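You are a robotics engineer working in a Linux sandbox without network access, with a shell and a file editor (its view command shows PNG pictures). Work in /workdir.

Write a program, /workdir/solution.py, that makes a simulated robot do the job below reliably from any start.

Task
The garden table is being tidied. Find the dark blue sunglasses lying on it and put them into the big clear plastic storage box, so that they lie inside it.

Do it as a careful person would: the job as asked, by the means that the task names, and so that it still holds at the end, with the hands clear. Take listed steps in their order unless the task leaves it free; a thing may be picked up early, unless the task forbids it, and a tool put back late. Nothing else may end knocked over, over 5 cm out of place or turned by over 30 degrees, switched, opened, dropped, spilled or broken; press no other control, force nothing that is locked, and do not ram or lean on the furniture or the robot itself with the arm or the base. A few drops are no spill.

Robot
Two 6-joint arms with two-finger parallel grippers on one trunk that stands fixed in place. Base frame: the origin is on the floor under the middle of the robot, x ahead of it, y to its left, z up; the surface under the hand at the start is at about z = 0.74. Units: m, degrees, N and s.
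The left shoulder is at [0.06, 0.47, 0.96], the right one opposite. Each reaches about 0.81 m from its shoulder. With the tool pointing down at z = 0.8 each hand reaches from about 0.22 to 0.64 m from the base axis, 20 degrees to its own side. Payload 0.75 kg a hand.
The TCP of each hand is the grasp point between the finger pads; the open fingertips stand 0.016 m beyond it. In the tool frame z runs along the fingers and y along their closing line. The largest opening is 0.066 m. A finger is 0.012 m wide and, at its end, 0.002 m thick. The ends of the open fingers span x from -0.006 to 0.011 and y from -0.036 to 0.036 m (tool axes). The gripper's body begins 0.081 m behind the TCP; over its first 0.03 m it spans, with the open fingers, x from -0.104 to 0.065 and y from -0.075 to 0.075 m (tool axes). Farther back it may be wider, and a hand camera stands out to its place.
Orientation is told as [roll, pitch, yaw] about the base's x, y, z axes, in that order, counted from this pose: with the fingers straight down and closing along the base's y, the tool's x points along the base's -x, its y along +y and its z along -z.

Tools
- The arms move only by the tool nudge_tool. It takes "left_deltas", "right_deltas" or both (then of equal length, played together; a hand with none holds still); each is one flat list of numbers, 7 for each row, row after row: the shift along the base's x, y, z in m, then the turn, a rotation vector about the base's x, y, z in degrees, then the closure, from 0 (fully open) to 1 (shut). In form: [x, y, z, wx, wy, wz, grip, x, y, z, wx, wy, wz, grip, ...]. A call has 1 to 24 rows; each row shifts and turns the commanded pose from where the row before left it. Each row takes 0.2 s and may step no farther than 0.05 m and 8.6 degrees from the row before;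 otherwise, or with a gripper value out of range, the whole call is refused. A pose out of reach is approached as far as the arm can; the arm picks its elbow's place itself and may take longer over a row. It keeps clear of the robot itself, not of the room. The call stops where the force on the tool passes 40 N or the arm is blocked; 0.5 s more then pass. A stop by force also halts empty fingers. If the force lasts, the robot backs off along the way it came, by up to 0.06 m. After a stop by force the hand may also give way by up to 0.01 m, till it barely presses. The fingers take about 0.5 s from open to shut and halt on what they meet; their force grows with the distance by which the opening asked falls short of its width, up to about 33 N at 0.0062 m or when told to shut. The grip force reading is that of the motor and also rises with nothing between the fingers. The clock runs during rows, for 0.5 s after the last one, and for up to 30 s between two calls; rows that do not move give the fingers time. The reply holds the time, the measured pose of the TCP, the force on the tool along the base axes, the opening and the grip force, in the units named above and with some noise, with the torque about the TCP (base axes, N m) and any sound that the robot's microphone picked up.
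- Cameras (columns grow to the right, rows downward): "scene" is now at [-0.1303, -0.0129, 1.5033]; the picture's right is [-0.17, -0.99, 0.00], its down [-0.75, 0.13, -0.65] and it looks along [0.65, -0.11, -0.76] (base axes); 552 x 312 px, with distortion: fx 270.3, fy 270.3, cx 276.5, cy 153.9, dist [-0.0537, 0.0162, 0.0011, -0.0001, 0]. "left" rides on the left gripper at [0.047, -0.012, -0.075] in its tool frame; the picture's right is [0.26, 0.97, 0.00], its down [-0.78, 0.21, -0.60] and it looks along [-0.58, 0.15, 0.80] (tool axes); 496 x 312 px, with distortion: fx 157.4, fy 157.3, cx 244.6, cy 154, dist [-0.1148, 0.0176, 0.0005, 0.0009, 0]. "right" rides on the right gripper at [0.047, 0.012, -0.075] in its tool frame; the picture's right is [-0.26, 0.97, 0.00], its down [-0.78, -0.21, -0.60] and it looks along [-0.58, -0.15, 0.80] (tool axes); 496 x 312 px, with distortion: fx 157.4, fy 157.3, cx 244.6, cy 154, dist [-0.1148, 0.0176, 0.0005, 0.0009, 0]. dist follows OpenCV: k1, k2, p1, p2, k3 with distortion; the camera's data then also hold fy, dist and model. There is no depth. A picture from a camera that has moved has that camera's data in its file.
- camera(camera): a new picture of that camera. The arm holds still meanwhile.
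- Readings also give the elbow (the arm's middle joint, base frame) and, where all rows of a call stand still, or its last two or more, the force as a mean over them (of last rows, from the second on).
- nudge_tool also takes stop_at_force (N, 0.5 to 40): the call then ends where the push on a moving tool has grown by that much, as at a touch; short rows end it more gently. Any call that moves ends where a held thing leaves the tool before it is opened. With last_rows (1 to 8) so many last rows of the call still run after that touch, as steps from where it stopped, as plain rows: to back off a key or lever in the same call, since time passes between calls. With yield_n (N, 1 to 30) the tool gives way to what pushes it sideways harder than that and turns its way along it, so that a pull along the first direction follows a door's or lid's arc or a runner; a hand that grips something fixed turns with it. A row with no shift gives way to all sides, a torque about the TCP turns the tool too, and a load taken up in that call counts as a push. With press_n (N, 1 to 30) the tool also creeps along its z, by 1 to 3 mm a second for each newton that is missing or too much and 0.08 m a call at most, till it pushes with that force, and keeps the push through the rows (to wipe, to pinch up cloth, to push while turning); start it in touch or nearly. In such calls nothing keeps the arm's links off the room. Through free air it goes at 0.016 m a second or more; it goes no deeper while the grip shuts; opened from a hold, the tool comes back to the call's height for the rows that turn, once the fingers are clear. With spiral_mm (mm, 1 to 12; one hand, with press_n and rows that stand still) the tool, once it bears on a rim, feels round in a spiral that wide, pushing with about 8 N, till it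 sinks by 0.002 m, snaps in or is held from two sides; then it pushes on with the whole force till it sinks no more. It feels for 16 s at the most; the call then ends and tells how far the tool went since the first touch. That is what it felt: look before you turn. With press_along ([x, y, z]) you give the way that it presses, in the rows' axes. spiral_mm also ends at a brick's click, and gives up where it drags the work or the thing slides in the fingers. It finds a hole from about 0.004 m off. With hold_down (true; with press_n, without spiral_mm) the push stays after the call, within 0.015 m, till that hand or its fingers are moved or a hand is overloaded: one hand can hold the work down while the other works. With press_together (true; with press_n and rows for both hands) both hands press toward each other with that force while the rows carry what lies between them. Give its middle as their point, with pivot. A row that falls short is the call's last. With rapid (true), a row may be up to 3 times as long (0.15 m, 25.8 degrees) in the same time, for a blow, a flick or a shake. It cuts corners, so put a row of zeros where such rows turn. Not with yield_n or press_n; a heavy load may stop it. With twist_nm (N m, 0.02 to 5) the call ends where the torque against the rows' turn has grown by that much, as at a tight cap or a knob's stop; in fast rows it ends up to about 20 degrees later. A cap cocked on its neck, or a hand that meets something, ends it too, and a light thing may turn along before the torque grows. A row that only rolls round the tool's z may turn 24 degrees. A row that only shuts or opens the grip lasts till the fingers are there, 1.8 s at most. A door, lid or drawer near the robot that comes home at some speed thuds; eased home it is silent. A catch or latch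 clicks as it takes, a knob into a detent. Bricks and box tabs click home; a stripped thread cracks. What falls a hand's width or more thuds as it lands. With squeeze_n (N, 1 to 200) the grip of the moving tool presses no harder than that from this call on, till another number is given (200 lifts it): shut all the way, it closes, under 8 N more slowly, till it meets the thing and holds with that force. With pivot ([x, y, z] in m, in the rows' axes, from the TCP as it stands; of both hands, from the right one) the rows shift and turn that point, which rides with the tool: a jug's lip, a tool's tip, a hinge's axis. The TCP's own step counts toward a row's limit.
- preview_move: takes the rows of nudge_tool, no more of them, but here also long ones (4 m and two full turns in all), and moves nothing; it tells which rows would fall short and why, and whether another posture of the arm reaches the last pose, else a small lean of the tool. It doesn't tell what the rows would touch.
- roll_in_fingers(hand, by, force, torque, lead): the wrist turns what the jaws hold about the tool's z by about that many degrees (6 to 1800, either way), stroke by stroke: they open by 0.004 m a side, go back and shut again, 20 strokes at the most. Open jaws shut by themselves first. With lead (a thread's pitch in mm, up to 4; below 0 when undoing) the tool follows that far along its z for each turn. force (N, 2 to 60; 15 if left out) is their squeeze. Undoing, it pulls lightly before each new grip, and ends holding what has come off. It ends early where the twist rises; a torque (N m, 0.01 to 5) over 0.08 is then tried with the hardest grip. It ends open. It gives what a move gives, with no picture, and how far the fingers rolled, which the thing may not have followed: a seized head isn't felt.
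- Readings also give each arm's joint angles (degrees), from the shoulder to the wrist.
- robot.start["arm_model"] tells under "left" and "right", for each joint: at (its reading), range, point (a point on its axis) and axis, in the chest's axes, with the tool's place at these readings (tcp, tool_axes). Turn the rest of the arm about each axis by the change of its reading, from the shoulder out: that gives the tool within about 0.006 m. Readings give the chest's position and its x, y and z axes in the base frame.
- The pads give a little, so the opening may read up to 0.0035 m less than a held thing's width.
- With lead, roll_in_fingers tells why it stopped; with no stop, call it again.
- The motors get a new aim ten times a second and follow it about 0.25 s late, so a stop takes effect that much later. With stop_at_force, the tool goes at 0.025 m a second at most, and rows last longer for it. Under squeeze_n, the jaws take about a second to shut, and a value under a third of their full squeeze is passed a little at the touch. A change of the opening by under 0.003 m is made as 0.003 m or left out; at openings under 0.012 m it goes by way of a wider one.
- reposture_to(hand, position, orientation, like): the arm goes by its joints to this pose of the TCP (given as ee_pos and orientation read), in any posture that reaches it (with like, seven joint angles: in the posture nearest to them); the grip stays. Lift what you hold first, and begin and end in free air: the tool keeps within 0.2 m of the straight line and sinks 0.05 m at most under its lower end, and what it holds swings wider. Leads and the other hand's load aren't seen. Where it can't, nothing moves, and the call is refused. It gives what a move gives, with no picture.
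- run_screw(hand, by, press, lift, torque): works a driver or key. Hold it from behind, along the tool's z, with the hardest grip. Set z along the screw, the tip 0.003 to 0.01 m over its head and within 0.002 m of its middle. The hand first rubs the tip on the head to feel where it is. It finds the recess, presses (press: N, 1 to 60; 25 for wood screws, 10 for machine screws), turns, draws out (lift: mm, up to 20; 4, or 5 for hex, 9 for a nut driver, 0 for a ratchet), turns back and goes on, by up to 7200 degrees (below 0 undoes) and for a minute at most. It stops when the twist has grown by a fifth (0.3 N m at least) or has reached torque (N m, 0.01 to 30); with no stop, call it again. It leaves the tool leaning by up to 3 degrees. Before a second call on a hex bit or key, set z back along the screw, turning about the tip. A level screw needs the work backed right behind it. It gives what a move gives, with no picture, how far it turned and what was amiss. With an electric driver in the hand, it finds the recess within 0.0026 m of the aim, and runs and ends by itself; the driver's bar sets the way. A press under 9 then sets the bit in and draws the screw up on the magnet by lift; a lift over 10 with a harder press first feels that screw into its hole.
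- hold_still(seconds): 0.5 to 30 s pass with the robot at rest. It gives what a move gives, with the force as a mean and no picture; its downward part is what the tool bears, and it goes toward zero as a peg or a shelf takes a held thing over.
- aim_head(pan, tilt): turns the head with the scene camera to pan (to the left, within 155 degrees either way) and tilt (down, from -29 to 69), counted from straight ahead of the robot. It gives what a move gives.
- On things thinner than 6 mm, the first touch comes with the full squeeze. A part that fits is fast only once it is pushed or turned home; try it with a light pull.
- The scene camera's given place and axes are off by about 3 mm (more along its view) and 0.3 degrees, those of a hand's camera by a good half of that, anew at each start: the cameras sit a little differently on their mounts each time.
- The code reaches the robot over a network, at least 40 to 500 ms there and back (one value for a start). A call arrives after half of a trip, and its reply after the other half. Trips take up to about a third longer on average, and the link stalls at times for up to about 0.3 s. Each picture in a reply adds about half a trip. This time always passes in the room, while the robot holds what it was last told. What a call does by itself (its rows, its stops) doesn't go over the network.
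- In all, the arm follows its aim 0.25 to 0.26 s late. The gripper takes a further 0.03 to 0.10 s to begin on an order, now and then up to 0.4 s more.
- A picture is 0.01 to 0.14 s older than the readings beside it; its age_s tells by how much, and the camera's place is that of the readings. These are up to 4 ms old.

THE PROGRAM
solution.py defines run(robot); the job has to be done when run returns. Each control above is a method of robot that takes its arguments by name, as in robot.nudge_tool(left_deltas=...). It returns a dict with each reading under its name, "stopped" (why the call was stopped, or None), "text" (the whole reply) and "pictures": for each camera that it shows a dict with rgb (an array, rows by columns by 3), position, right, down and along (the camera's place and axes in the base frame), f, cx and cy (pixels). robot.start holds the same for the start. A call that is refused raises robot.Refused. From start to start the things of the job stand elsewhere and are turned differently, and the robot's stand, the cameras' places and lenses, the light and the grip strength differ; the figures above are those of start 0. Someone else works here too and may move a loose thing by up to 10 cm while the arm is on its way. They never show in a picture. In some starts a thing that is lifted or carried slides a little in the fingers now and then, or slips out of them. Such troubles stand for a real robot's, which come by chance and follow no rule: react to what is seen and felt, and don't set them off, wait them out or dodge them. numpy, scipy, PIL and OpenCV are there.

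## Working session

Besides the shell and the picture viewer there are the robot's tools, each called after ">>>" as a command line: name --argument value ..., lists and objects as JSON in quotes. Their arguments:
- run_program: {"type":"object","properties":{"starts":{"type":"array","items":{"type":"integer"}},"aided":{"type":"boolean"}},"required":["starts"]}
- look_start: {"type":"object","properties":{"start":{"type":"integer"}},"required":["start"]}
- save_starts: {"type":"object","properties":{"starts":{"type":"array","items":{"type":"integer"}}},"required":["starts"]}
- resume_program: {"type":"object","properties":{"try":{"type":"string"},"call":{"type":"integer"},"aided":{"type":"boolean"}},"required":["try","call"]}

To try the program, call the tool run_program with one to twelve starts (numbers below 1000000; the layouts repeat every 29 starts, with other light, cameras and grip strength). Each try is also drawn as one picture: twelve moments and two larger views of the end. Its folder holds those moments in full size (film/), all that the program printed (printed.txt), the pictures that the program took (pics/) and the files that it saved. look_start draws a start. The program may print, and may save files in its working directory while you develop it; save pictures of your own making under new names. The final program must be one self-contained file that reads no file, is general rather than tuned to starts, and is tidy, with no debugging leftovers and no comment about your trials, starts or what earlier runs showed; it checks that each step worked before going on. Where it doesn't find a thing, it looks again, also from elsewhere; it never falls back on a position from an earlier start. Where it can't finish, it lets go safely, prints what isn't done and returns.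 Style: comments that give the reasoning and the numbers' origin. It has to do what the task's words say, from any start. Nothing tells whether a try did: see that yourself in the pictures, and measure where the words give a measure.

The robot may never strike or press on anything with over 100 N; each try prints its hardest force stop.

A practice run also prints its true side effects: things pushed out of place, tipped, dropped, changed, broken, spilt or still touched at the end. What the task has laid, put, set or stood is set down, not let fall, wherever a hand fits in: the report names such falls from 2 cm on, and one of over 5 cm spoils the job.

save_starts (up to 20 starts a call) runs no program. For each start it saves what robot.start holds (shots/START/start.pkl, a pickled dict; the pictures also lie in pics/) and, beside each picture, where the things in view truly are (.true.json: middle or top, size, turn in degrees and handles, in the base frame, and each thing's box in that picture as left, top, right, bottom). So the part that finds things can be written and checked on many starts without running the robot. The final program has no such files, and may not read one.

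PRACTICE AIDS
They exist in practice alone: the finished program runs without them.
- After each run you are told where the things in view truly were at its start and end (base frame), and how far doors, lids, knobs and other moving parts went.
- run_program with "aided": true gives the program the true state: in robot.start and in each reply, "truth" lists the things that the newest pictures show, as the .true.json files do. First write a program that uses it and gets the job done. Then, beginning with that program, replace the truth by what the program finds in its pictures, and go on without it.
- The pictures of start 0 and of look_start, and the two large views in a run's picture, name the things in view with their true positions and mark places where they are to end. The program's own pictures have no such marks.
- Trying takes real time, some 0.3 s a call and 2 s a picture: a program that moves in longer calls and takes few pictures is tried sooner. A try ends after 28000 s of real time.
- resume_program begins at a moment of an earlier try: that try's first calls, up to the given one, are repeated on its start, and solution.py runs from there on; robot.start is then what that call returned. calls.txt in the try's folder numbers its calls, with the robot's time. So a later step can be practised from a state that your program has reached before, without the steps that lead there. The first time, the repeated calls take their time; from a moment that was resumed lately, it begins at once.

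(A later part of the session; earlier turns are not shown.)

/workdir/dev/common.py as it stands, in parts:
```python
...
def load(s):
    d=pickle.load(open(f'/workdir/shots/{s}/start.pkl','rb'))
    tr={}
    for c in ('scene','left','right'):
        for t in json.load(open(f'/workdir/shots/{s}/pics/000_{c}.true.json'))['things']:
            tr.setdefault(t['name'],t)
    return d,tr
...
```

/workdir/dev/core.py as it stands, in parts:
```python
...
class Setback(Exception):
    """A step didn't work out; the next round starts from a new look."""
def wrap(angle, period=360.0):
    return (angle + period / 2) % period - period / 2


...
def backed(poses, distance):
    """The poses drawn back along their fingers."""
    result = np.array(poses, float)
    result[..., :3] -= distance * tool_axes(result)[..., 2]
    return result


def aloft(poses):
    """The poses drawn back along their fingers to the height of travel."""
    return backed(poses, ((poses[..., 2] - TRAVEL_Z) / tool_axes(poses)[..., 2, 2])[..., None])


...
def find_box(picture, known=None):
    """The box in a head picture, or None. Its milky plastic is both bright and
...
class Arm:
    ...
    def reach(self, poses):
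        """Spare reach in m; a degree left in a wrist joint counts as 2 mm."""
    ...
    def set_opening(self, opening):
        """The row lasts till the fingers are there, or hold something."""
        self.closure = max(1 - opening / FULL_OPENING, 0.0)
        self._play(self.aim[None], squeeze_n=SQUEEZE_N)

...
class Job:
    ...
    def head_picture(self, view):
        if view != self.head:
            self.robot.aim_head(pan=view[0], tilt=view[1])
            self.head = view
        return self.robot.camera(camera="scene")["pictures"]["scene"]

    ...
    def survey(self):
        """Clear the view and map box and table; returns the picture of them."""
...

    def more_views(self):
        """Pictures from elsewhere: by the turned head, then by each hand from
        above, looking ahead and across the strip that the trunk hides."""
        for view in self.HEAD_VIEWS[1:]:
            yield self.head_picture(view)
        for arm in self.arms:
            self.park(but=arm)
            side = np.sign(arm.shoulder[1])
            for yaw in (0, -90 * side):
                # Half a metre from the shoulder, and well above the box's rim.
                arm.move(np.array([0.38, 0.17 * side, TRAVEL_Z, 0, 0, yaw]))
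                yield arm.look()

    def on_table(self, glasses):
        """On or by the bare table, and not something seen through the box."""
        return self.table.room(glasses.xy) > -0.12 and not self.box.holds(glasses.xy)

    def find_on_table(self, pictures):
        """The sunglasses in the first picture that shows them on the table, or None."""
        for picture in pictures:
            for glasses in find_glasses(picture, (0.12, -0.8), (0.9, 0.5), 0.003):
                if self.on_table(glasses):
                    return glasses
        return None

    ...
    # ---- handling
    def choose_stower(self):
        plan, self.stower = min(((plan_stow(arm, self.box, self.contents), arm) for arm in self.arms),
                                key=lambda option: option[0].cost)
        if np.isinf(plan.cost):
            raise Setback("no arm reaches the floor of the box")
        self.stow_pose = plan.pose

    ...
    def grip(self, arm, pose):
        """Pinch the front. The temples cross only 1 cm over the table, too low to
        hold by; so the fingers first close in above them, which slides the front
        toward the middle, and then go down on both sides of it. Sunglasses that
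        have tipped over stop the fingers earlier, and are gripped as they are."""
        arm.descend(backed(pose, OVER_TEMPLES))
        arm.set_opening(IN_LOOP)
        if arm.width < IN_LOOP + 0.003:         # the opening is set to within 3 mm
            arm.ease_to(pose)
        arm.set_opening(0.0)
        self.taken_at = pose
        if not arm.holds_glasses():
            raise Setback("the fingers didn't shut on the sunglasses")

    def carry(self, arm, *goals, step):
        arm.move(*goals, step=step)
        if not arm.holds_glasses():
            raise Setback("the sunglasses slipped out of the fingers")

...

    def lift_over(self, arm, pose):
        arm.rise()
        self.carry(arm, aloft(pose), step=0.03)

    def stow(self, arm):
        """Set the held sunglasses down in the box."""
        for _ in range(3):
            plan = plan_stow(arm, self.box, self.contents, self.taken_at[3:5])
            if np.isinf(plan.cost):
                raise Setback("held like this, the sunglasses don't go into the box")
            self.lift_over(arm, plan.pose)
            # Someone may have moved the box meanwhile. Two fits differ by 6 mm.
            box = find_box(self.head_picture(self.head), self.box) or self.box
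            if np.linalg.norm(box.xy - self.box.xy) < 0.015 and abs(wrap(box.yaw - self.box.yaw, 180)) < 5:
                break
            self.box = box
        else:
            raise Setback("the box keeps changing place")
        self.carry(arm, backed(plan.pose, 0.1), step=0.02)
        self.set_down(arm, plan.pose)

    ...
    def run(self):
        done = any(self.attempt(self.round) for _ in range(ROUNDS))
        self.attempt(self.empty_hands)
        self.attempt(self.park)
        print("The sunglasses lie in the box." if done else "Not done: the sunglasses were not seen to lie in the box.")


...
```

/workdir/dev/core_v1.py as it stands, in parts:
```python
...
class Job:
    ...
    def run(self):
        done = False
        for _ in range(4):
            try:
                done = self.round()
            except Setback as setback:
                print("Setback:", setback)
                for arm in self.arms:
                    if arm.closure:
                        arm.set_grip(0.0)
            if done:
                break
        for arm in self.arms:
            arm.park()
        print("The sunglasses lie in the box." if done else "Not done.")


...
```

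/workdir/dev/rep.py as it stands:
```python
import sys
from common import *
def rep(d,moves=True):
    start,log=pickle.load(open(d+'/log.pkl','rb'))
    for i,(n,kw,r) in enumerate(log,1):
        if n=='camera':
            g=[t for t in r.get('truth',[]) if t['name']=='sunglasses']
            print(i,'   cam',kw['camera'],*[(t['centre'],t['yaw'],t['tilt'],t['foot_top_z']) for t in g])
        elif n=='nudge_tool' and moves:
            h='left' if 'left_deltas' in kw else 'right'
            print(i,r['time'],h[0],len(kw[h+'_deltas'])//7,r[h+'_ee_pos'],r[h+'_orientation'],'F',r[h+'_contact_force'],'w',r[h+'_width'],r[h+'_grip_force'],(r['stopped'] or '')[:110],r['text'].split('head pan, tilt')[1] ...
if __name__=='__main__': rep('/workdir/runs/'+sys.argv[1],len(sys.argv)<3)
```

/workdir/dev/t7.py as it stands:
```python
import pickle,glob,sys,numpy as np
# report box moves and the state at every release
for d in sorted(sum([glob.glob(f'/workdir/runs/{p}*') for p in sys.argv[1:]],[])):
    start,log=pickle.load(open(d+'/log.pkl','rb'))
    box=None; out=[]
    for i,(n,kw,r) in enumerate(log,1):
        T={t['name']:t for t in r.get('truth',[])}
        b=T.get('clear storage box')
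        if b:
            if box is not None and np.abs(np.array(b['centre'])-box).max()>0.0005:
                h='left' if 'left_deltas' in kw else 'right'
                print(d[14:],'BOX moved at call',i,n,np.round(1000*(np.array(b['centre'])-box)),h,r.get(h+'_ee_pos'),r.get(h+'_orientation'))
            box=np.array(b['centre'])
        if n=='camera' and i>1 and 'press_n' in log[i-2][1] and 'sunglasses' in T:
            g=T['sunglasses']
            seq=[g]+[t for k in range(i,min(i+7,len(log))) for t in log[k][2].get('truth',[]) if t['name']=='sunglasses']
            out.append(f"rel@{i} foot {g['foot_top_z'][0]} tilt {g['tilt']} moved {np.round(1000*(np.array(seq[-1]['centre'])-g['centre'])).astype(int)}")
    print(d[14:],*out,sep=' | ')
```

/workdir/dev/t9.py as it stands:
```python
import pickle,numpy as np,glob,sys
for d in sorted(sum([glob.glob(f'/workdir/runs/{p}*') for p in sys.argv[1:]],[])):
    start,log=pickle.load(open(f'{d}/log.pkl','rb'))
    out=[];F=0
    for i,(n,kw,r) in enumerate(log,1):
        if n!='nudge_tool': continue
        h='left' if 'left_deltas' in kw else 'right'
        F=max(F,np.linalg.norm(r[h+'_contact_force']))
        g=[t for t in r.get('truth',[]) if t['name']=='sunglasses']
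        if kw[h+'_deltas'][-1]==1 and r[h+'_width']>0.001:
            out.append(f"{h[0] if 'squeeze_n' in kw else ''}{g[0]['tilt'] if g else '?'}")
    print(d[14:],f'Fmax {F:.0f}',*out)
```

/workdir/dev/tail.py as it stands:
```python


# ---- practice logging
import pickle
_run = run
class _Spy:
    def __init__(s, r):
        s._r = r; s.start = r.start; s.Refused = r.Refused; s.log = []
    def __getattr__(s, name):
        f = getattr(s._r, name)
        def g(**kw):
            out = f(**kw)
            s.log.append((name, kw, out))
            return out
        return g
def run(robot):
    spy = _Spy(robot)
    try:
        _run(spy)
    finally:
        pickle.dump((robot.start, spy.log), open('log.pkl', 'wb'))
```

```bash
cd /workdir/dev && python - <<'EOF'
s=open('core.py').read()
def rep(a,b,n=1):
    global s
    assert s.count(a)==n,(s.count(a),a)
    s=s.replace(a,b)
rep('''            # Someone may have moved the box meanwhile. Two fits differ by 6 mm.
            box = find_box(self.head_picture(self.head), self.box) or self.box
            if np.linalg.norm(box.xy - self.box.xy) < 0.015 and abs(wrap(box.yaw - self.box.yaw, 180)) < 5:
                break
            self.box = box
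        else:
            raise Setback("the box keeps changing place")
        self.carry(arm, backed(plan.pose, 0.1), step=0.02)
''','''            if not self.box_has_moved():
                break
        else:
            raise Setback("the box keeps changing place")
        self.carry(arm, aloft(plan.pose), backed(plan.pose, 0.1), step=0.02)
''')
rep('''    def more_views(self):
''','''    def box_has_moved(self):
        """Find the box anew: someone may move it while the arm is on its way."""
        known = self.box
        box = find_box(self.head_picture(self.head), known)
        if box:
            self.box = box
        else:
            self.survey()       # the arm may hide too much of it
        # Two fits of a box at rest differ by up to 6 mm and a degree.
        return np.linalg.norm(self.box.xy - known.xy) > 0.015 or abs(self.box.yaw - known.yaw) > 5

    def more_views(self):
''')
rep('''        arm.set_opening(0.0)
        self.taken_at = pose
''','''        self.taken_at = pose
        arm.set_opening(0.0)
''')
rep('''        print("The sunglasses lie in the box." if done else "Not done: the sunglasses were not seen to lie in the box.")
''','''        if done:
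            print("The sunglasses lie in the box.")
        else:
            print("Not done: the sunglasses were not seen to lie in the box.")
''')
rep('''        """On or by the bare table, and not something seen through the box."""''',
    '''        """On the bare table or within a push (10 cm) of it, and not seen through the box."""''')
rep('''        """The sunglasses in the first picture that shows them on the table, or None."""
''','''        """The sunglasses in the first picture that shows them on the table, or None.
        The search runs from the trunk to beyond the arms' reach."""
''')
rep('''    def carry(self, arm, *goals, step):
''','''    def carry(self, arm, *goals, step):
        """Move, and check that the sunglasses are still held."""
''')
rep('''    def lift_over(self, arm, pose):
''','''    def lift_over(self, arm, pose):
        """Take the sunglasses to above the pose, at the height of travel."""
''')
rep('''    def choose_stower(self):
''','''    def choose_stower(self):
        """Settle which arm is to reach into the box, and where."""
''')
open('core.py','w').write(s)
EOF
sed -n 1,75p core.py; cd /workdir; cat dev/core.py dev/tail.py > solution.py; python -c "import solution"
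```

```text
"""Put the dark blue sunglasses into the clear storage box.

The head camera finds the box, the bare part of the table and the sunglasses.
A hand then homes in on them with its own camera, pinches their front and sets
them down on a free part of the box's floor. Reaching that floor takes a nearly
stretched arm, so if no arm can serve both places, one arm first sets the
sunglasses down on bare table where the other can take them. After every
setback the robot looks again, and a last look confirms that the job is done.

A pose is [x, y, z, roll, pitch, yaw] in m and degrees, as the robot reads it.
"""
import itertools
from collections import namedtuple

import cv2
import numpy as np
from scipy import ndimage, optimize, spatial
from scipy.spatial.transform import Rotation

# ---- The things' measured sizes (m); their places come from the pictures ----
TABLE_Z = 0.74                          # from the task
GLASSES_SIZE = (0.136, 0.047, 0.040)    # folded: length, depth, height
BOX_FLOOR_Z = TABLE_Z + 0.010           # it stands on a mat; plus its own bottom
BOX_RIM_Z = TABLE_Z + 0.156
BOX_RIM = np.array([0.238, 0.160])      # half length and width, over the lip
BOX_FOOT = np.array([0.205, 0.125])     # the walls taper to this
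BOX_LIP = 0.010                         # half the width of the lip

# ---- The robot --------------------------------------------------------------
TRUNK_FRONT_X, TRUNK_TOP_Z = 0.15, 0.92
TRUNK_HIDES_X = 0.24                    # the head sees no table nearer than this
FULL_OPENING = 0.066
# Balls [x, y, z, radius] that cover the open hand, in the tool frame. Inside
# the given bounds it is a cross: rail along y, camera at +x, bracket at -x.
HAND_BALLS = np.array(
    [[0, s * y, z, r] for s in (-1, 1)                              # fingers
     for y, z, r in ((0.034, 0.008, 0.008), (0.042, -0.02, 0.014), (0.05, -0.05, 0.02))]
    + [[x, y, -0.091, 0.022] for x in (-0.02, 0.02) for y in (-0.055, 0, 0.055)]
    + [[0.048, 0, -0.085, 0.02], [-0.082, 0, -0.122, 0.026],        # camera, bracket
       [0, 0, -0.14, 0.04], [0, 0, -0.2, 0.05]]                     # wrist
    + [[x, y, 0, 0.025] for x in (-0.06, 0.036) for y in (-0.02, 0.02)])   # the sunglasses

# ---- The way of working -----------------------------------------------------
SQUEEZE_N = 10          # ample for some 30 g, and gentle on a plastic frame
TOUCH_N = 3             # setting down; the joints' friction adds about as much
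GRIP_HEIGHT = 0.028     # TCP over the table; the fingertips reach 16 mm lower
GRIP_ASIDE = 0.012      # near the balance point, but off the nose gap: a finger wedges there
OVER_TEMPLES = 0.016    # from so much higher, the tips pass 1 cm over the temples
OVER_FRONT = 0.045      # and from so much higher, 1 to 2 cm over the whole frame
IN_LOOP = 0.024         # this opening puts a finger between front and temples
RELEASE = 0.03          # opened by more than this, that finger would jam there
# Looks on the way down: how far back from the grip, and how far aside the
# sunglasses may turn out to lie. At the last, the fingertips are at their top.
STAGES = ((0.11, 0.03), (0.06, 0.015), (0.03, 0.01))
# Sunglasses that have swung round in the fingers hang 10 cm below the TCP, and
# a rising arm stays 2.5 cm under its aim. That leaves 2 cm over the rim.
TRAVEL_Z = BOX_RIM_Z + 0.145
LOW_CARRY = 0.055       # the arm sags 2 cm of this; a slip falls only the rest
MIN_GAP = 0.015         # the hand is off its reading by about 1 cm
MIN_REACH = 0.015       # any straighter, the arm's friction reads as a 40 N push
RELAY_COST = 2          # a second grip, against the plans' costs of about 1
ROUNDS = 10             # looks and grips in all, before giving up

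Glasses = namedtuple("Glasses", "xy yaw misfit")
Plan = namedtuple("Plan", "cost pose")


class Setback(Exception):
    """A step didn't work out; the next round starts from a new look."""


def wrap(angle, period=360.0):
    return (angle + period / 2) % period - period / 2
```

>>> run_program --starts '[103,104,105,106,116,117,118,119,120,121,122,124]' --aided true

```text
start 103: the program ran to its end; ended at 113 s after 70 calls; force stops 0; side effects: none; picture: runs/026_start103/film.png
truly, at the start (base frame, m): sunglasses middle [0.45, -0.205, 0.76], turned -56.0 degrees; clear storage box middle [0.644, 0.194, 0.821], turned 129.0 degrees; screwdriver middle [0.739, -0.123, 0.867], turned 135.0 degrees
truly, at the end (base frame, m): sunglasses middle [0.593, 0.166, 0.77], turned -35.0 degrees; clear storage box middle [0.644, 0.194, 0.821], turned 129.0 degrees
The sunglasses lie in the box.

start 104: the program ran to its end; ended at 137 s after 71 calls; force stops 0; side effects: none; picture: runs/026_start104/film.png
truly, at the start (base frame, m): sunglasses middle [0.402, -0.258, 0.76], turned 162.0 degrees; clear storage box middle [0.609, 0.159, 0.821], turned 129.0 degrees; screwdriver middle [0.704, -0.158, 0.867], turned 135.0 degrees; screwdriver middle [0.714, -0.187, 0.867], turned 138.0 degrees; rechargeable table lamp middle [0.721, -0.038, 0.983], turned 135.0 degrees
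truly, at the end (base frame, m): sunglasses middle [0.541, 0.121, 0.773], turned 171.0 degrees; clear storage box middle [0.609, 0.159, 0.821], turned 129.0 degrees
The sunglasses lie in the box.

start 105: the program ran to its end; ended at 124 s after 70 calls; force stops 0; side effects: none; picture: runs/026_start105/film.png
truly, at the start (base frame, m): sunglasses middle [0.439, -0.217, 0.76], turned 99.0 degrees; clear storage box middle [0.609, 0.159, 0.821], turned 129.0 degrees; screwdriver middle [0.704, -0.158, 0.867], turned 135.0 degrees; screwdriver middle [0.714, -0.187, 0.867], turned 138.0 degrees; rechargeable table lamp middle [0.721, -0.038, 0.983], turned 135.0 degrees
truly, at the end (base frame, m): sunglasses middle [0.526, 0.082, 0.77], turned 129.0 degrees; clear storage box middle [0.609, 0.159, 0.821], turned 129.0 degrees
The sunglasses lie in the box.

start 106: the program ran to its end; ended at 123 s after 64 calls; force stops 0; side effects: none; picture: runs/026_start106/film.png
truly, at the start (base frame, m): sunglasses middle [0.593, -0.345, 0.76], turned 143.0 degrees; clear storage box middle [0.609, 0.159, 0.821], turned 129.0 degrees
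truly, at the end (base frame, m): sunglasses middle [0.558, 0.133, 0.77], turned -39.0 degrees; clear storage box middle [0.609, 0.159, 0.821], turned 129.0 degrees
The sunglasses lie in the box.

start 116: the program ran to its end; ended at 130 s after 63 calls; force stops 0; side effects: none; picture: runs/026_start116/film.png
truly, at the start (base frame, m): sunglasses middle [0.546, -0.362, 0.76], turned -45.0 degrees; clear storage box middle [0.609, 0.159, 0.821], turned 129.0 degrees; screwdriver middle [0.704, -0.158, 0.867], turned 135.0 degrees; rechargeable table lamp middle [0.721, -0.038, 0.983], turned 135.0 degrees
truly, at the end (base frame, m): sunglasses middle [0.515, 0.091, 0.77], turned 137.0 degrees; clear storage box middle [0.609, 0.159, 0.821], turned 129.0 degrees
The sunglasses lie in the box.

start 117: the program ran to its end; ended at 119 s after 63 calls; force stops 0; side effects: none; picture: runs/026_start117/film.png
truly, at the start (base frame, m): sunglasses middle [0.425, -0.126, 0.76], turned 151.0 degrees; clear storage box middle [0.68, 0.23, 0.821], turned 129.0 degrees
truly, at the end (base frame, m): sunglasses middle [0.622, 0.195, 0.77], turned -34.0 degrees; clear storage box middle [0.679, 0.23, 0.821], turned 129.0 degrees
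The sunglasses lie in the box.

start 118: the program ran to its end; ended at 111 s after 63 calls; force stops 0; side effects: none; picture: runs/026_start118/film.png
truly, at the start (base frame, m): sunglasses middle [0.463, -0.214, 0.76], turned 90.0 degrees; clear storage box middle [0.609, 0.159, 0.821], turned 129.0 degrees
truly, at the end (base frame, m): sunglasses middle [0.532, 0.089, 0.77], turned 145.0 degrees; clear storage box middle [0.609, 0.159, 0.821], turned 129.0 degrees
The sunglasses lie in the box.

start 119: the program ran to its end; ended at 109 s after 64 calls; force stops 0; side effects: none; picture: runs/026_start119/film.png
truly, at the start (base frame, m): sunglasses middle [0.509, -0.425, 0.76], turned 155.0 degrees; clear storage box middle [0.609, 0.159, 0.821], turned 129.0 degrees; rechargeable table lamp middle [0.721, -0.038, 0.983], turned 135.0 degrees; screwdriver middle [0.704, -0.158, 0.867], turned 135.0 degrees
truly, at the end (base frame, m): sunglasses middle [0.54, 0.08, 0.77], turned 147.0 degrees; clear storage box middle [0.609, 0.159, 0.821], turned 129.0 degrees
The sunglasses lie in the box.

start 120: the program ran to its end; ended at 119 s after 70 calls; force stops 0; side effects: none; picture: runs/026_start120/film.png
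truly, at the start (base frame, m): sunglasses middle [0.433, -0.35, 0.76], turned -103.0 degrees; clear storage box middle [0.609, 0.159, 0.821], turned 129.0 degrees; screwdriver middle [0.704, -0.158, 0.867], turned 135.0 degrees; screwdriver middle [0.714, -0.187, 0.867], turned 138.0 degrees; rechargeable table lamp middle [0.721, -0.038, 0.983], turned 135.0 degrees; screwdriver middle [0.736, -0.145, 0.867], turned 137.0 degrees; screwdriver middle [0.745, -0.175, 0.867], turned 134.0 degrees
truly, at the end (base frame, m): sunglasses middle [0.571, 0.105, 0.77], turned -53.0 degrees; clear storage box middle [0.609, 0.159, 0.821], turned 129.0 degrees
The sunglasses lie in the box.

start 121: the program ran to its end; ended at 131 s after 63 calls; force stops 0; side effects: none; picture: runs/026_start121/film.png
truly, at the start (base frame, m): sunglasses middle [0.467, -0.198, 0.76], turned 45.0 degrees; clear storage box middle [0.609, 0.159, 0.821], turned 129.0 degrees
truly, at the end (base frame, m): sunglasses middle [0.53, 0.083, 0.77], turned 146.0 degrees; clear storage box middle [0.609, 0.159, 0.821], turned 129.0 degrees
The sunglasses lie in the box.

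start 122: the program ran to its end; ended at 108 s after 63 calls; force stops 0; side effects: none; picture: runs/026_start122/film.png
truly, at the start (base frame, m): sunglasses middle [0.532, -0.187, 0.76], turned 160.0 degrees; clear storage box middle [0.68, 0.23, 0.821], turned 129.0 degrees
truly, at the end (base frame, m): sunglasses middle [0.599, 0.156, 0.77], turned 140.0 degrees; clear storage box middle [0.68, 0.23, 0.821], turned 129.0 degrees
The sunglasses lie in the box.

start 124: the program ran to its end; ended at 61 s after 34 calls; force stops 0; side effects: none; picture: runs/026_start124/film.png
truly, at the start (base frame, m): sunglasses middle [0.422, -0.055, 0.76], turned -1.0 degrees; clear storage box middle [0.644, 0.194, 0.821], turned 129.0 degrees
truly, at the end (base frame, m): sunglasses middle [0.586, 0.142, 0.77], turned -36.0 degrees; clear storage box middle [0.644, 0.194, 0.821], turned 129.0 degrees
The sunglasses lie in the box.
```

```bash
cd /workdir && python dev/t7.py 026; python dev/t9.py 026; python dev/rep.py 026_start117 | cut -c1-170 | tail -24
```

```text
026_start103
026_start104
026_start105
026_start106
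026_start116
026_start117 BOX moved at call 57 nudge_tool [-1.  0.  0.] left [0.5861, 0.1868, 0.79] [-1.2, -13.0, -37.0]
026_start117
026_start118
026_start119
026_start120
026_start121
026_start122
026_start124
026_start103 Fmax 23 r2 4 0 0 0 0 0 l2 3 4 3 3 3 1 1
026_start104 Fmax 30 r2 4 8 7 7 2 2 l83 63 69 68 68 68 62 62
026_start105 Fmax 27 r0 2 0 0 1 0 0 l2 2 3 2 2 2 2 2
026_start106 Fmax 30 r0 4 27 27 19 9 1 1 l3 8 9 7 6 6 5 5
026_start116 Fmax 24 r2 1 5 5 5 2 2 l0 1 1 3 3 3 3 1
026_start117 Fmax 33 r2 5 5 4 4 1 1 l2 3 4 3 3 3 1 1
026_start118 Fmax 25 r2 1 2 2 2 1 1 l2 2 2 2 2 1 1 1
026_start119 Fmax 26 r1 2 1 1 1 1 1 l0 2 2 3 3 3 1 0 0
026_start120 Fmax 25 r1 2 1 1 1 1 1 l5 3 3 4 4 4 4 4
026_start121 Fmax 23 r0 2 2 2 2 1 1 l0 1 1 2 2 1 1 0
026_start122 Fmax 29 r2 1 3 4 4 2 2 l2 2 2 5 5 6 1 1
026_start124 Fmax 32 l2 2 2 7 7 8 2 2
40    cam left ([0.394, -0.069, 0.76], -69.0, 1, [0.739, 0.78])
41 75.4 l 2 [0.381, -0.0589, 0.7821] [-1.1, -14.0, -72.2] F [-16.1, 23.8, 5.0] w 0.066 0.1  []
42 78.8 l 1 [0.3822, -0.0611, 0.7822] [-1.0, -14.6, -72.2] F [-6.4, 9.5, 3.2] w 0.024 0.0  []
43 79.9 l 2 [0.3809, -0.0622, 0.768] [-1.1, -14.2, -72.3] F [-16.0, 24.8, 3.8] w 0.024 0.1  []
44 82.7 l 1 [0.3811, -0.0644, 0.7682] [-1.2, -14.6, -72.2] F [-15.9, 25.9, 5.2] w 0.0054 10.6  []
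45 84.9 l 4 [0.3744, -0.0532, 0.7826] [-1.7, -12.9, -72.2] F [16.9, -26.9, -7.7] w 0.0054 10.4  []
46 86.9 l 6 [0.361, -0.0007, 1.014] [-1.9, -12.3, -72.4] F [-0.9, 1.6, -10.5] w 0.0054 10.0  []
47 89.6 l 10 [0.5421, 0.2218, 1.0398] [-1.0, -14.7, -37.3] F [-25.7, 12.2, -12.0] w 0.0054 10.5  []
48    cam scene ([0.564, 0.232, 1.032], -35.0, 3, [1.01, 1.055])
49 93.2 l 10 [0.5793, 0.1989, 0.876] [-0.9, -14.9, -36.6] F [1.8, -0.6, 4.7] w 0.0053 10.3  []
50 94.9 l 5 [0.5885, 0.1899, 0.8102] [-1.0, -14.0, -36.7] F [-22.5, 11.2, 3.5] w 0.0053 10.1  []
51 98.7 l 15 [0.5982, 0.182, 0.7764] [-0.9, -14.5, -36.9] F [-23.5, 12.1, 7.2] w 0.0054 10.8  []
52 102.4 l 15 [0.5994, 0.1814, 0.7762] [-0.9, -14.8, -36.9] F [-20.4, 11.8, 8.1] w 0.0054 9.9  []
53 103.5 l 1 [0.5984, 0.1808, 0.7705] [-0.9, -14.6, -36.9] F [-23.7, 13.1, 5.0] w 0.0124 0.1  []
54 104.6 l 1 [0.5984, 0.1808, 0.7705] [-0.9, -14.6, -36.9] F [-11.6, 6.4, 3.2] w 0.0204 0.1  []
55 105.9 l 1 [0.5984, 0.1808, 0.7705] [-0.9, -14.6, -36.9] F [-12.0, 6.5, 4.4] w 0.0284 0.0  []
56 107.1 l 1 [0.5984, 0.1808, 0.7705] [-0.9, -14.6, -36.9] F [-11.3, 7.4, 4.2] w 0.0354 0.0  []
57 108.6 l 4 [0.5861, 0.1868, 0.79] [-1.2, -13.0, -37.0] F [25.6, -14.5, -6.3] w 0.0354 0.1  []
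58 110.1 l 4 [0.588, 0.1909, 0.8161] [-2.1, -11.9, -36.9] F [-5.3, 1.0, -9.0] w 0.0354 0.0  []
59 112.8 l 1 [0.5887, 0.1912, 0.8198] [-2.3, -12.0, -36.7] F [-4.9, 2.2, -7.3] w 0.0 1.5  []
60 113.8 l 1 [0.5887, 0.1912, 0.8198] [-2.3, -12.0, -36.7] F [-4.8, 3.0, -7.6] w 0.0 1.4  []
61 115.5 l 5 [0.5567, 0.217, 1.0073] [-2.5, -12.0, -36.9] F [-2.8, 0.5, -9.7] w 0.0 1.3  []
62 118.2 l 10 [0.2776, 0.4716, 1.0392] [-0.8, 0.3, -0.1] F [12.7, -0.5, 5.1] w 0.066 0.0  []
63    cam scene ([0.622, 0.195, 0.77], -34.0, 1, [0.749, 0.79])
```

View /workdir/runs/026_start117/film.png

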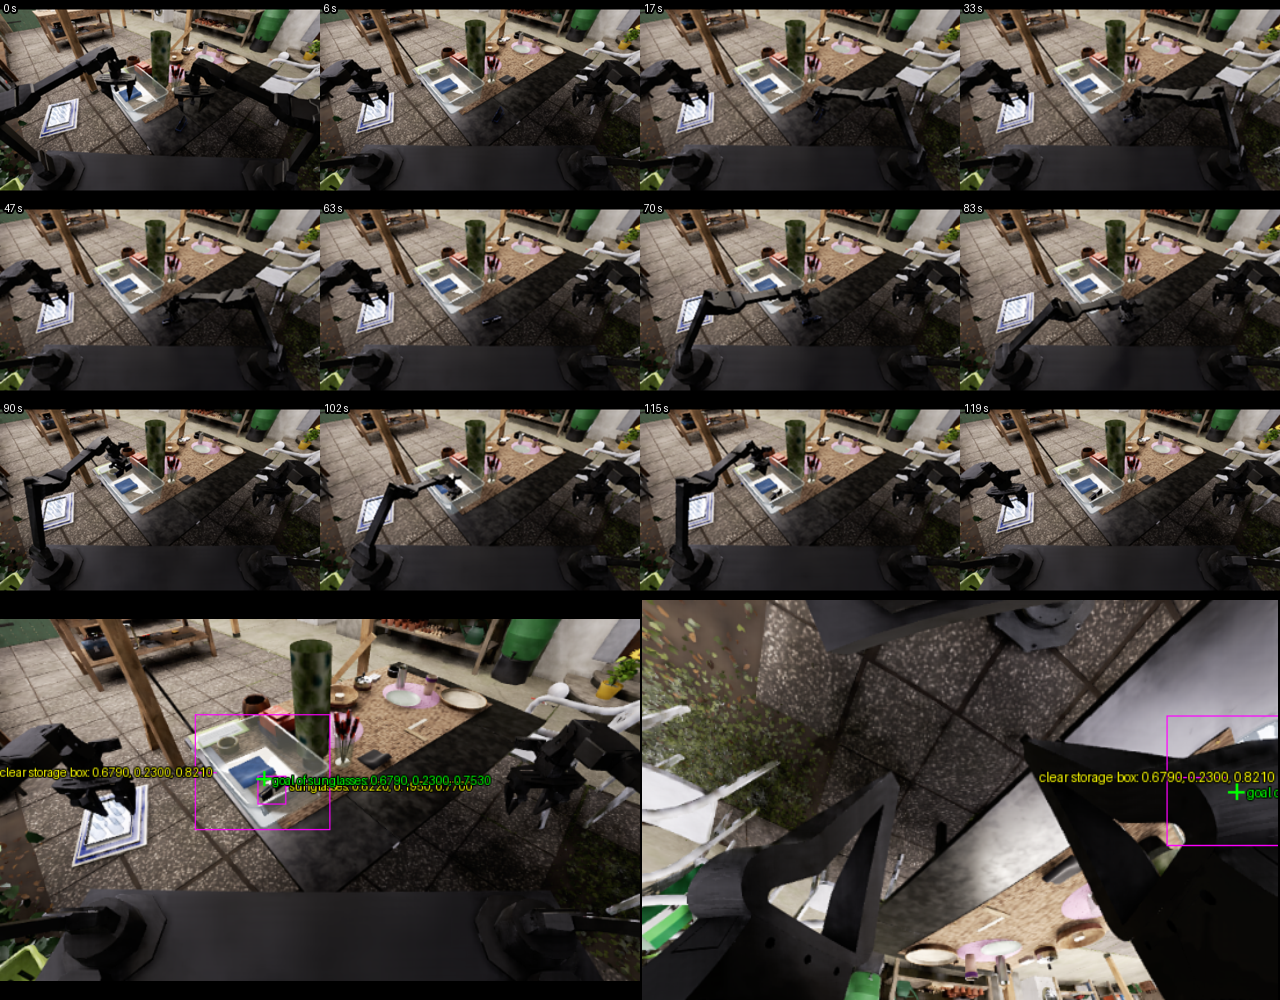

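```bash
cd /workdir && python dev/rep.py 026_start104 | cut -c1-170 | sed -n 14,75p; python - <<'EOF'
import pickle
start,log=pickle.load(open('/workdir/runs/026_start104/log.pkl','rb'))
for i,(n,kw,r) in enumerate(log,1):
    g=[t for t in r.get('truth',[]) if t['name']=='sunglasses']
    if g and 24<i<60: print(i,n,g[0]['centre'],g[0]['yaw'],g[0]['tilt'],g[0]['foot_top_z'])
EOF
```

```text
15 28.2 r 2 [0.4152, -0.2562, 0.7696] [1.3, -0.8, 159.1] F [2.0, 0.5, 5.4] w 0.0241 0.0  []
16 31.0 r 1 [0.4149, -0.2563, 0.7679] [1.3, -0.8, 159.0] F [-2.9, -2.6, 3.1] w 0.0053 10.9  []
17 32.6 r 4 [0.4075, -0.2605, 0.8061] [3.2, -2.4, 158.9] F [-3.5, -1.5, -9.5] w 0.0053 10.6  []
18 35.5 r 10 [0.3146, -0.0784, 0.8242] [1.8, 0.1, 100.0] F [-10.3, -15.8, 1.0] w 0.0053 10.4  []
19 36.7 r 2 [0.3164, -0.0752, 0.8076] [1.6, -0.1, 99.8] F [-0.1, -0.7, 4.5] w 0.0053 11.1  []
20 40.6 r 15 [0.3169, -0.0732, 0.7781] [1.1, -0.5, 99.8] F [2.4, 1.9, 6.4] w 0.0053 10.3  []
21 44.4 r 15 [0.317, -0.073, 0.7692] [1.0, -0.6, 99.8] F [3.1, 4.0, 8.2] w 0.0053 10.6  []
22 48.2 r 15 [0.317, -0.073, 0.7692] [0.9, -0.6, 99.8] F [2.7, 3.5, 8.2] w 0.0053 10.2  []
23 49.8 r 1 [0.3167, -0.0736, 0.7676] [1.1, -0.5, 99.8] F [3.1, 3.6, 4.7] w 0.0123 0.1  []
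24 51.0 r 1 [0.3163, -0.0732, 0.7674] [1.2, -0.6, 99.8] F [3.4, 5.2, 5.3] w 0.0202 0.0  []
25 52.3 r 1 [0.3156, -0.0741, 0.7658] [1.4, -0.4, 99.8] F [-3.0, -4.7, 3.6] w 0.0274 0.1  []
26 53.7 r 1 [0.3158, -0.0742, 0.7653] [1.2, -0.5, 99.8] F [4.6, 4.7, 4.4] w 0.0353 0.0  []
27 55.3 r 4 [0.3103, -0.0823, 0.7898] [3.0, 1.4, 99.8] F [-1.6, -3.4, -8.9] w 0.0353 0.0  []
28 56.8 r 3 [0.3172, -0.0713, 0.8135] [3.7, 1.1, 99.9] F [-2.9, -2.9, -8.8] w 0.0353 0.0  []
29 59.8 r 1 [0.3194, -0.0698, 0.8171] [3.5, 0.8, 99.8] F [2.7, 3.4, -7.1] w 0.0 2.1  []
30 60.9 r 1 [0.3194, -0.0698, 0.8171] [3.5, 0.8, 99.8] F [1.5, 3.2, -6.5] w 0.0 1.6  []
31 62.5 r 4 [0.3188, -0.0705, 0.8526] [4.0, 1.2, 100.0] F [-2.3, -2.0, -8.0] w 0.0 2.4  []
32 64.3 r 5 [0.3264, -0.0647, 1.0233] [3.5, 0.7, 100.1] F [-5.4, -5.9, -8.5] w 0.0 1.7  []
33 68.0 r 14 [0.2812, -0.4701, 1.041] [1.1, 0.0, 0.2] F [12.0, 0.7, 4.7] w 0.0658 0.0  []
34    cam scene ([0.294, -0.069, 0.76], 103.0, 1, [0.739, 0.78])
35 73.5 l 16 [0.2828, -0.0202, 0.911] [-1.1, -15.0, -76.8] F [2.5, -2.8, 5.8] w 0.0661 0.1  []
36 75.1 l 4 [0.2809, -0.0308, 0.8709] [-1.1, -14.7, -77.1] F [-2.5, 4.9, 4.3] w 0.0661 0.2  []
37    cam left ([0.294, -0.069, 0.76], 103.0, 1, [0.739, 0.78])
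38 77.5 l 5 [0.2879, -0.0445, 0.8227] [-1.4, -14.2, -82.6] F [-9.5, 18.1, 2.9] w 0.0661 0.0  []
39    cam left ([0.239, -0.085, 0.763], 104.0, 90, [0.74, 0.787])
40 79.7 l 4 [0.2877, -0.037, 0.8412] [-1.9, -13.2, -82.5] F [10.9, -21.5, -5.7] w 0.0661 0.0  []
41 81.6 l 5 [0.2846, 0.0069, 1.0206] [-2.2, -12.7, -82.8] F [-0.5, 0.4, -9.4] w 0.0661 0.1  []
42 83.6 l 6 [0.2598, -0.0246, 0.9144] [-11.0, -9.9, -83.9] F [2.4, -4.7, 7.1] w 0.0661 0.1  []
43 85.2 l 4 [0.2549, -0.0323, 0.8763] [-11.0, -9.9, -83.9] F [3.1, -4.3, 6.0] w 0.0661 0.1  []
44    cam left ([0.239, -0.085, 0.763], 104.0, 90, [0.74, 0.787])
45 87.8 l 6 [0.2444, -0.0518, 0.8225] [-11.3, -9.3, -82.4] F [-9.2, 22.5, 1.9] w 0.0661 0.1  []
46    cam left ([0.239, -0.085, 0.763], 104.0, 90, [0.74, 0.787])
47 89.8 l 3 [0.2381, -0.0645, 0.7984] [-11.3, -9.1, -82.4] F [-7.8, 22.6, 3.0] w 0.0661 0.1  []
48    cam left ([0.239, -0.085, 0.763], 104.0, 90, [0.74, 0.787])
49 91.6 l 2 [0.2343, -0.0701, 0.7862] [-11.2, -9.4, -82.1] F [-7.6, 21.1, 4.6] w 0.0661 0.1  []
50 95.0 l 1 [0.2348, -0.0739, 0.7854] [-11.1, -9.9, -81.9] F [2.8, -6.7, 2.8] w 0.0244 0.0  []
51 96.3 l 2 [0.2334, -0.0746, 0.7755] [-11.0, -10.1, -81.7] F [3.6, -4.0, 5.4] w 0.0244 0.0  []
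52 98.3 l 1 [0.2306, -0.0734, 0.7706] [-11.3, -9.7, -81.9] F [-6.1, 14.2, 4.2] w 0.0076 0.1  []
53 101.3 l 4 [0.2353, -0.0609, 0.7866] [-11.9, -7.6, -81.9] F [10.7, -27.5, -7.0] w 0.0042 10.4  []
54 103.5 l 7 [0.2745, -0.0227, 1.0202] [-12.2, -7.7, -82.1] F [-3.1, 4.4, -10.0] w 0.0053 9.1  []
55 106.4 l 10 [0.5014, 0.1682, 1.0422] [-11.0, -9.6, -22.1] F [-23.4, 14.5, -11.9] w 0.0053 9.2  []
56    cam scene ([0.514, 0.178, 1.032], 156.0, 68, [0.986, 1.078])
57 110.2 l 10 [0.5204, 0.1326, 0.8834] [-10.9, -10.1, -21.5] F [5.7, -2.4, 6.1] w 0.0053 9.0  []
58 112.0 l 5 [0.5223, 0.1206, 0.8149] [-10.6, -9.1, -21.7] F [-20.4, 14.6, 2.9] w 0.0053 9.0  []
59 115.9 l 15 [0.5272, 0.1101, 0.7851] [-10.9, -9.7, -21.7] F [-14.9, 10.2, 7.7] w 0.0048 7.1  []
60 119.7 l 15 [0.5275, 0.1096, 0.785] [-10.9, -9.9, -21.7] F [-15.8, 11.0, 8.9] w 0.0048 7.6  []
61 121.0 l 1 [0.5265, 0.1104, 0.7798] [-10.8, -9.4, -21.7] F [-18.2, 11.9, 3.8] w 0.0129 0.1  []
62 122.2 l 1 [0.5268, 0.1109, 0.7797] [-10.6, -9.4, -21.8] F [-19.2, 13.7, 3.7] w 0.0199 0.0  []
63 123.4 l 1 [0.5268, 0.1103, 0.7801] [-10.7, -9.5, -21.7] F [-12.2, 8.3, 4.0] w 0.0277 0.0  []
64 124.7 l 1 [0.527, 0.1108, 0.7799] [-10.5, -9.5, -21.8] F [-18.6, 13.8, 4.3] w 0.0347 0.0  []
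65 126.3 l 4 [0.5206, 0.1188, 0.8013] [-10.4, -8.0, -22.0] F [22.5, -15.8, -6.7] w 0.0347 0.0  []
66 127.7 l 3 [0.5199, 0.1232, 0.823] [-10.9, -6.8, -21.9] F [-2.3, 0.5, -8.1] w 0.0347 0.1  []
67 130.6 l 1 [0.5208, 0.1221, 0.8262] [-11.2, -6.8, -22.0] F [4.3, -4.3, -7.1] w 0.0 9.7  []
68 131.6 l 1 [0.5208, 0.1221, 0.8262] [-11.2, -6.8, -22.0] F [4.1, -4.7, -6.1] w 0.0 9.2  []
69 133.5 l 5 [0.5138, 0.1613, 1.0114] [-11.4, -7.0, -22.2] F [-1.4, 0.3, -9.3] w 0.0 9.4  []
70 136.3 l 10 [0.282, 0.4717, 1.041] [-1.2, 0.4, -0.3] F [12.2, -0.3, 4.8] w 0.0661 0.2  []
71    cam scene ([0.541, 0.121, 0.773], 171.0, 90, [0.75, 0.797])
25 nudge_tool [0.294, -0.069, 0.76] 103.0 1 [0.739, 0.78]
26 nudge_tool [0.294, -0.069, 0.76] 103.0 1 [0.739, 0.78]
27 nudge_tool [0.294, -0.069, 0.76] 103.0 1 [0.739, 0.78]
28 nudge_tool [0.294, -0.069, 0.76] 103.0 1 [0.739, 0.78]
29 nudge_tool [0.294, -0.069, 0.76] 103.0 1 [0.739, 0.78]
30 nudge_tool [0.294, -0.069, 0.76] 103.0 1 [0.739, 0.78]
31 nudge_tool [0.294, -0.069, 0.76] 103.0 1 [0.739, 0.78]
32 nudge_tool [0.294, -0.069, 0.76] 103.0 1 [0.739, 0.78]
33 nudge_tool [0.294, -0.069, 0.76] 103.0 1 [0.739, 0.78]
34 camera [0.294, -0.069, 0.76] 103.0 1 [0.739, 0.78]
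35 nudge_tool [0.294, -0.069, 0.76] 103.0 1 [0.739, 0.78]
36 nudge_tool [0.294, -0.069, 0.76] 103.0 1 [0.739, 0.78]
37 camera [0.294, -0.069, 0.76] 103.0 1 [0.739, 0.78]
38 nudge_tool [0.239, -0.085, 0.764] 104.0 90 [0.74, 0.787]
39 camera [0.239, -0.085, 0.763] 104.0 90 [0.74, 0.787]
40 nudge_tool [0.239, -0.085, 0.763] 104.0 90 [0.74, 0.787]
41 nudge_tool [0.239, -0.085, 0.763] 104.0 90 [0.74, 0.787]
42 nudge_tool [0.239, -0.085, 0.763] 104.0 90 [0.74, 0.787]
43 nudge_tool [0.239, -0.085, 0.763] 104.0 90 [0.74, 0.787]
44 camera [0.239, -0.085, 0.763] 104.0 90 [0.74, 0.787]
45 nudge_tool [0.239, -0.085, 0.763] 104.0 90 [0.74, 0.787]
46 camera [0.239, -0.085, 0.763] 104.0 90 [0.74, 0.787]
47 nudge_tool [0.239, -0.085, 0.763] 104.0 90 [0.74, 0.787]
48 camera [0.239, -0.085, 0.763] 104.0 90 [0.74, 0.787]
49 nudge_tool [0.239, -0.085, 0.763] 104.0 90 [0.74, 0.787]
50 nudge_tool [0.239, -0.085, 0.763] 104.0 90 [0.74, 0.787]
51 nudge_tool [0.24, -0.084, 0.763] 104.0 90 [0.74, 0.787]
52 nudge_tool [0.248, -0.078, 0.766] 108.0 83 [0.74, 0.791]
53 nudge_tool [0.253, -0.066, 0.786] 101.0 63 [0.756, 0.816]
54 nudge_tool [0.288, -0.025, 1.011] 95.0 69 [0.965, 1.057]
55 nudge_tool [0.513, 0.178, 1.031] 156.0 68 [0.985, 1.077]
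56 camera [0.514, 0.178, 1.032] 156.0 68 [0.986, 1.078]
57 nudge_tool [0.533, 0.143, 0.872] 157.0 68 [0.827, 0.918]
58 nudge_tool [0.535, 0.131, 0.804] 157.0 68 [0.757, 0.851]
59 nudge_tool [0.542, 0.122, 0.78] 161.0 62 [0.75, 0.81]
```

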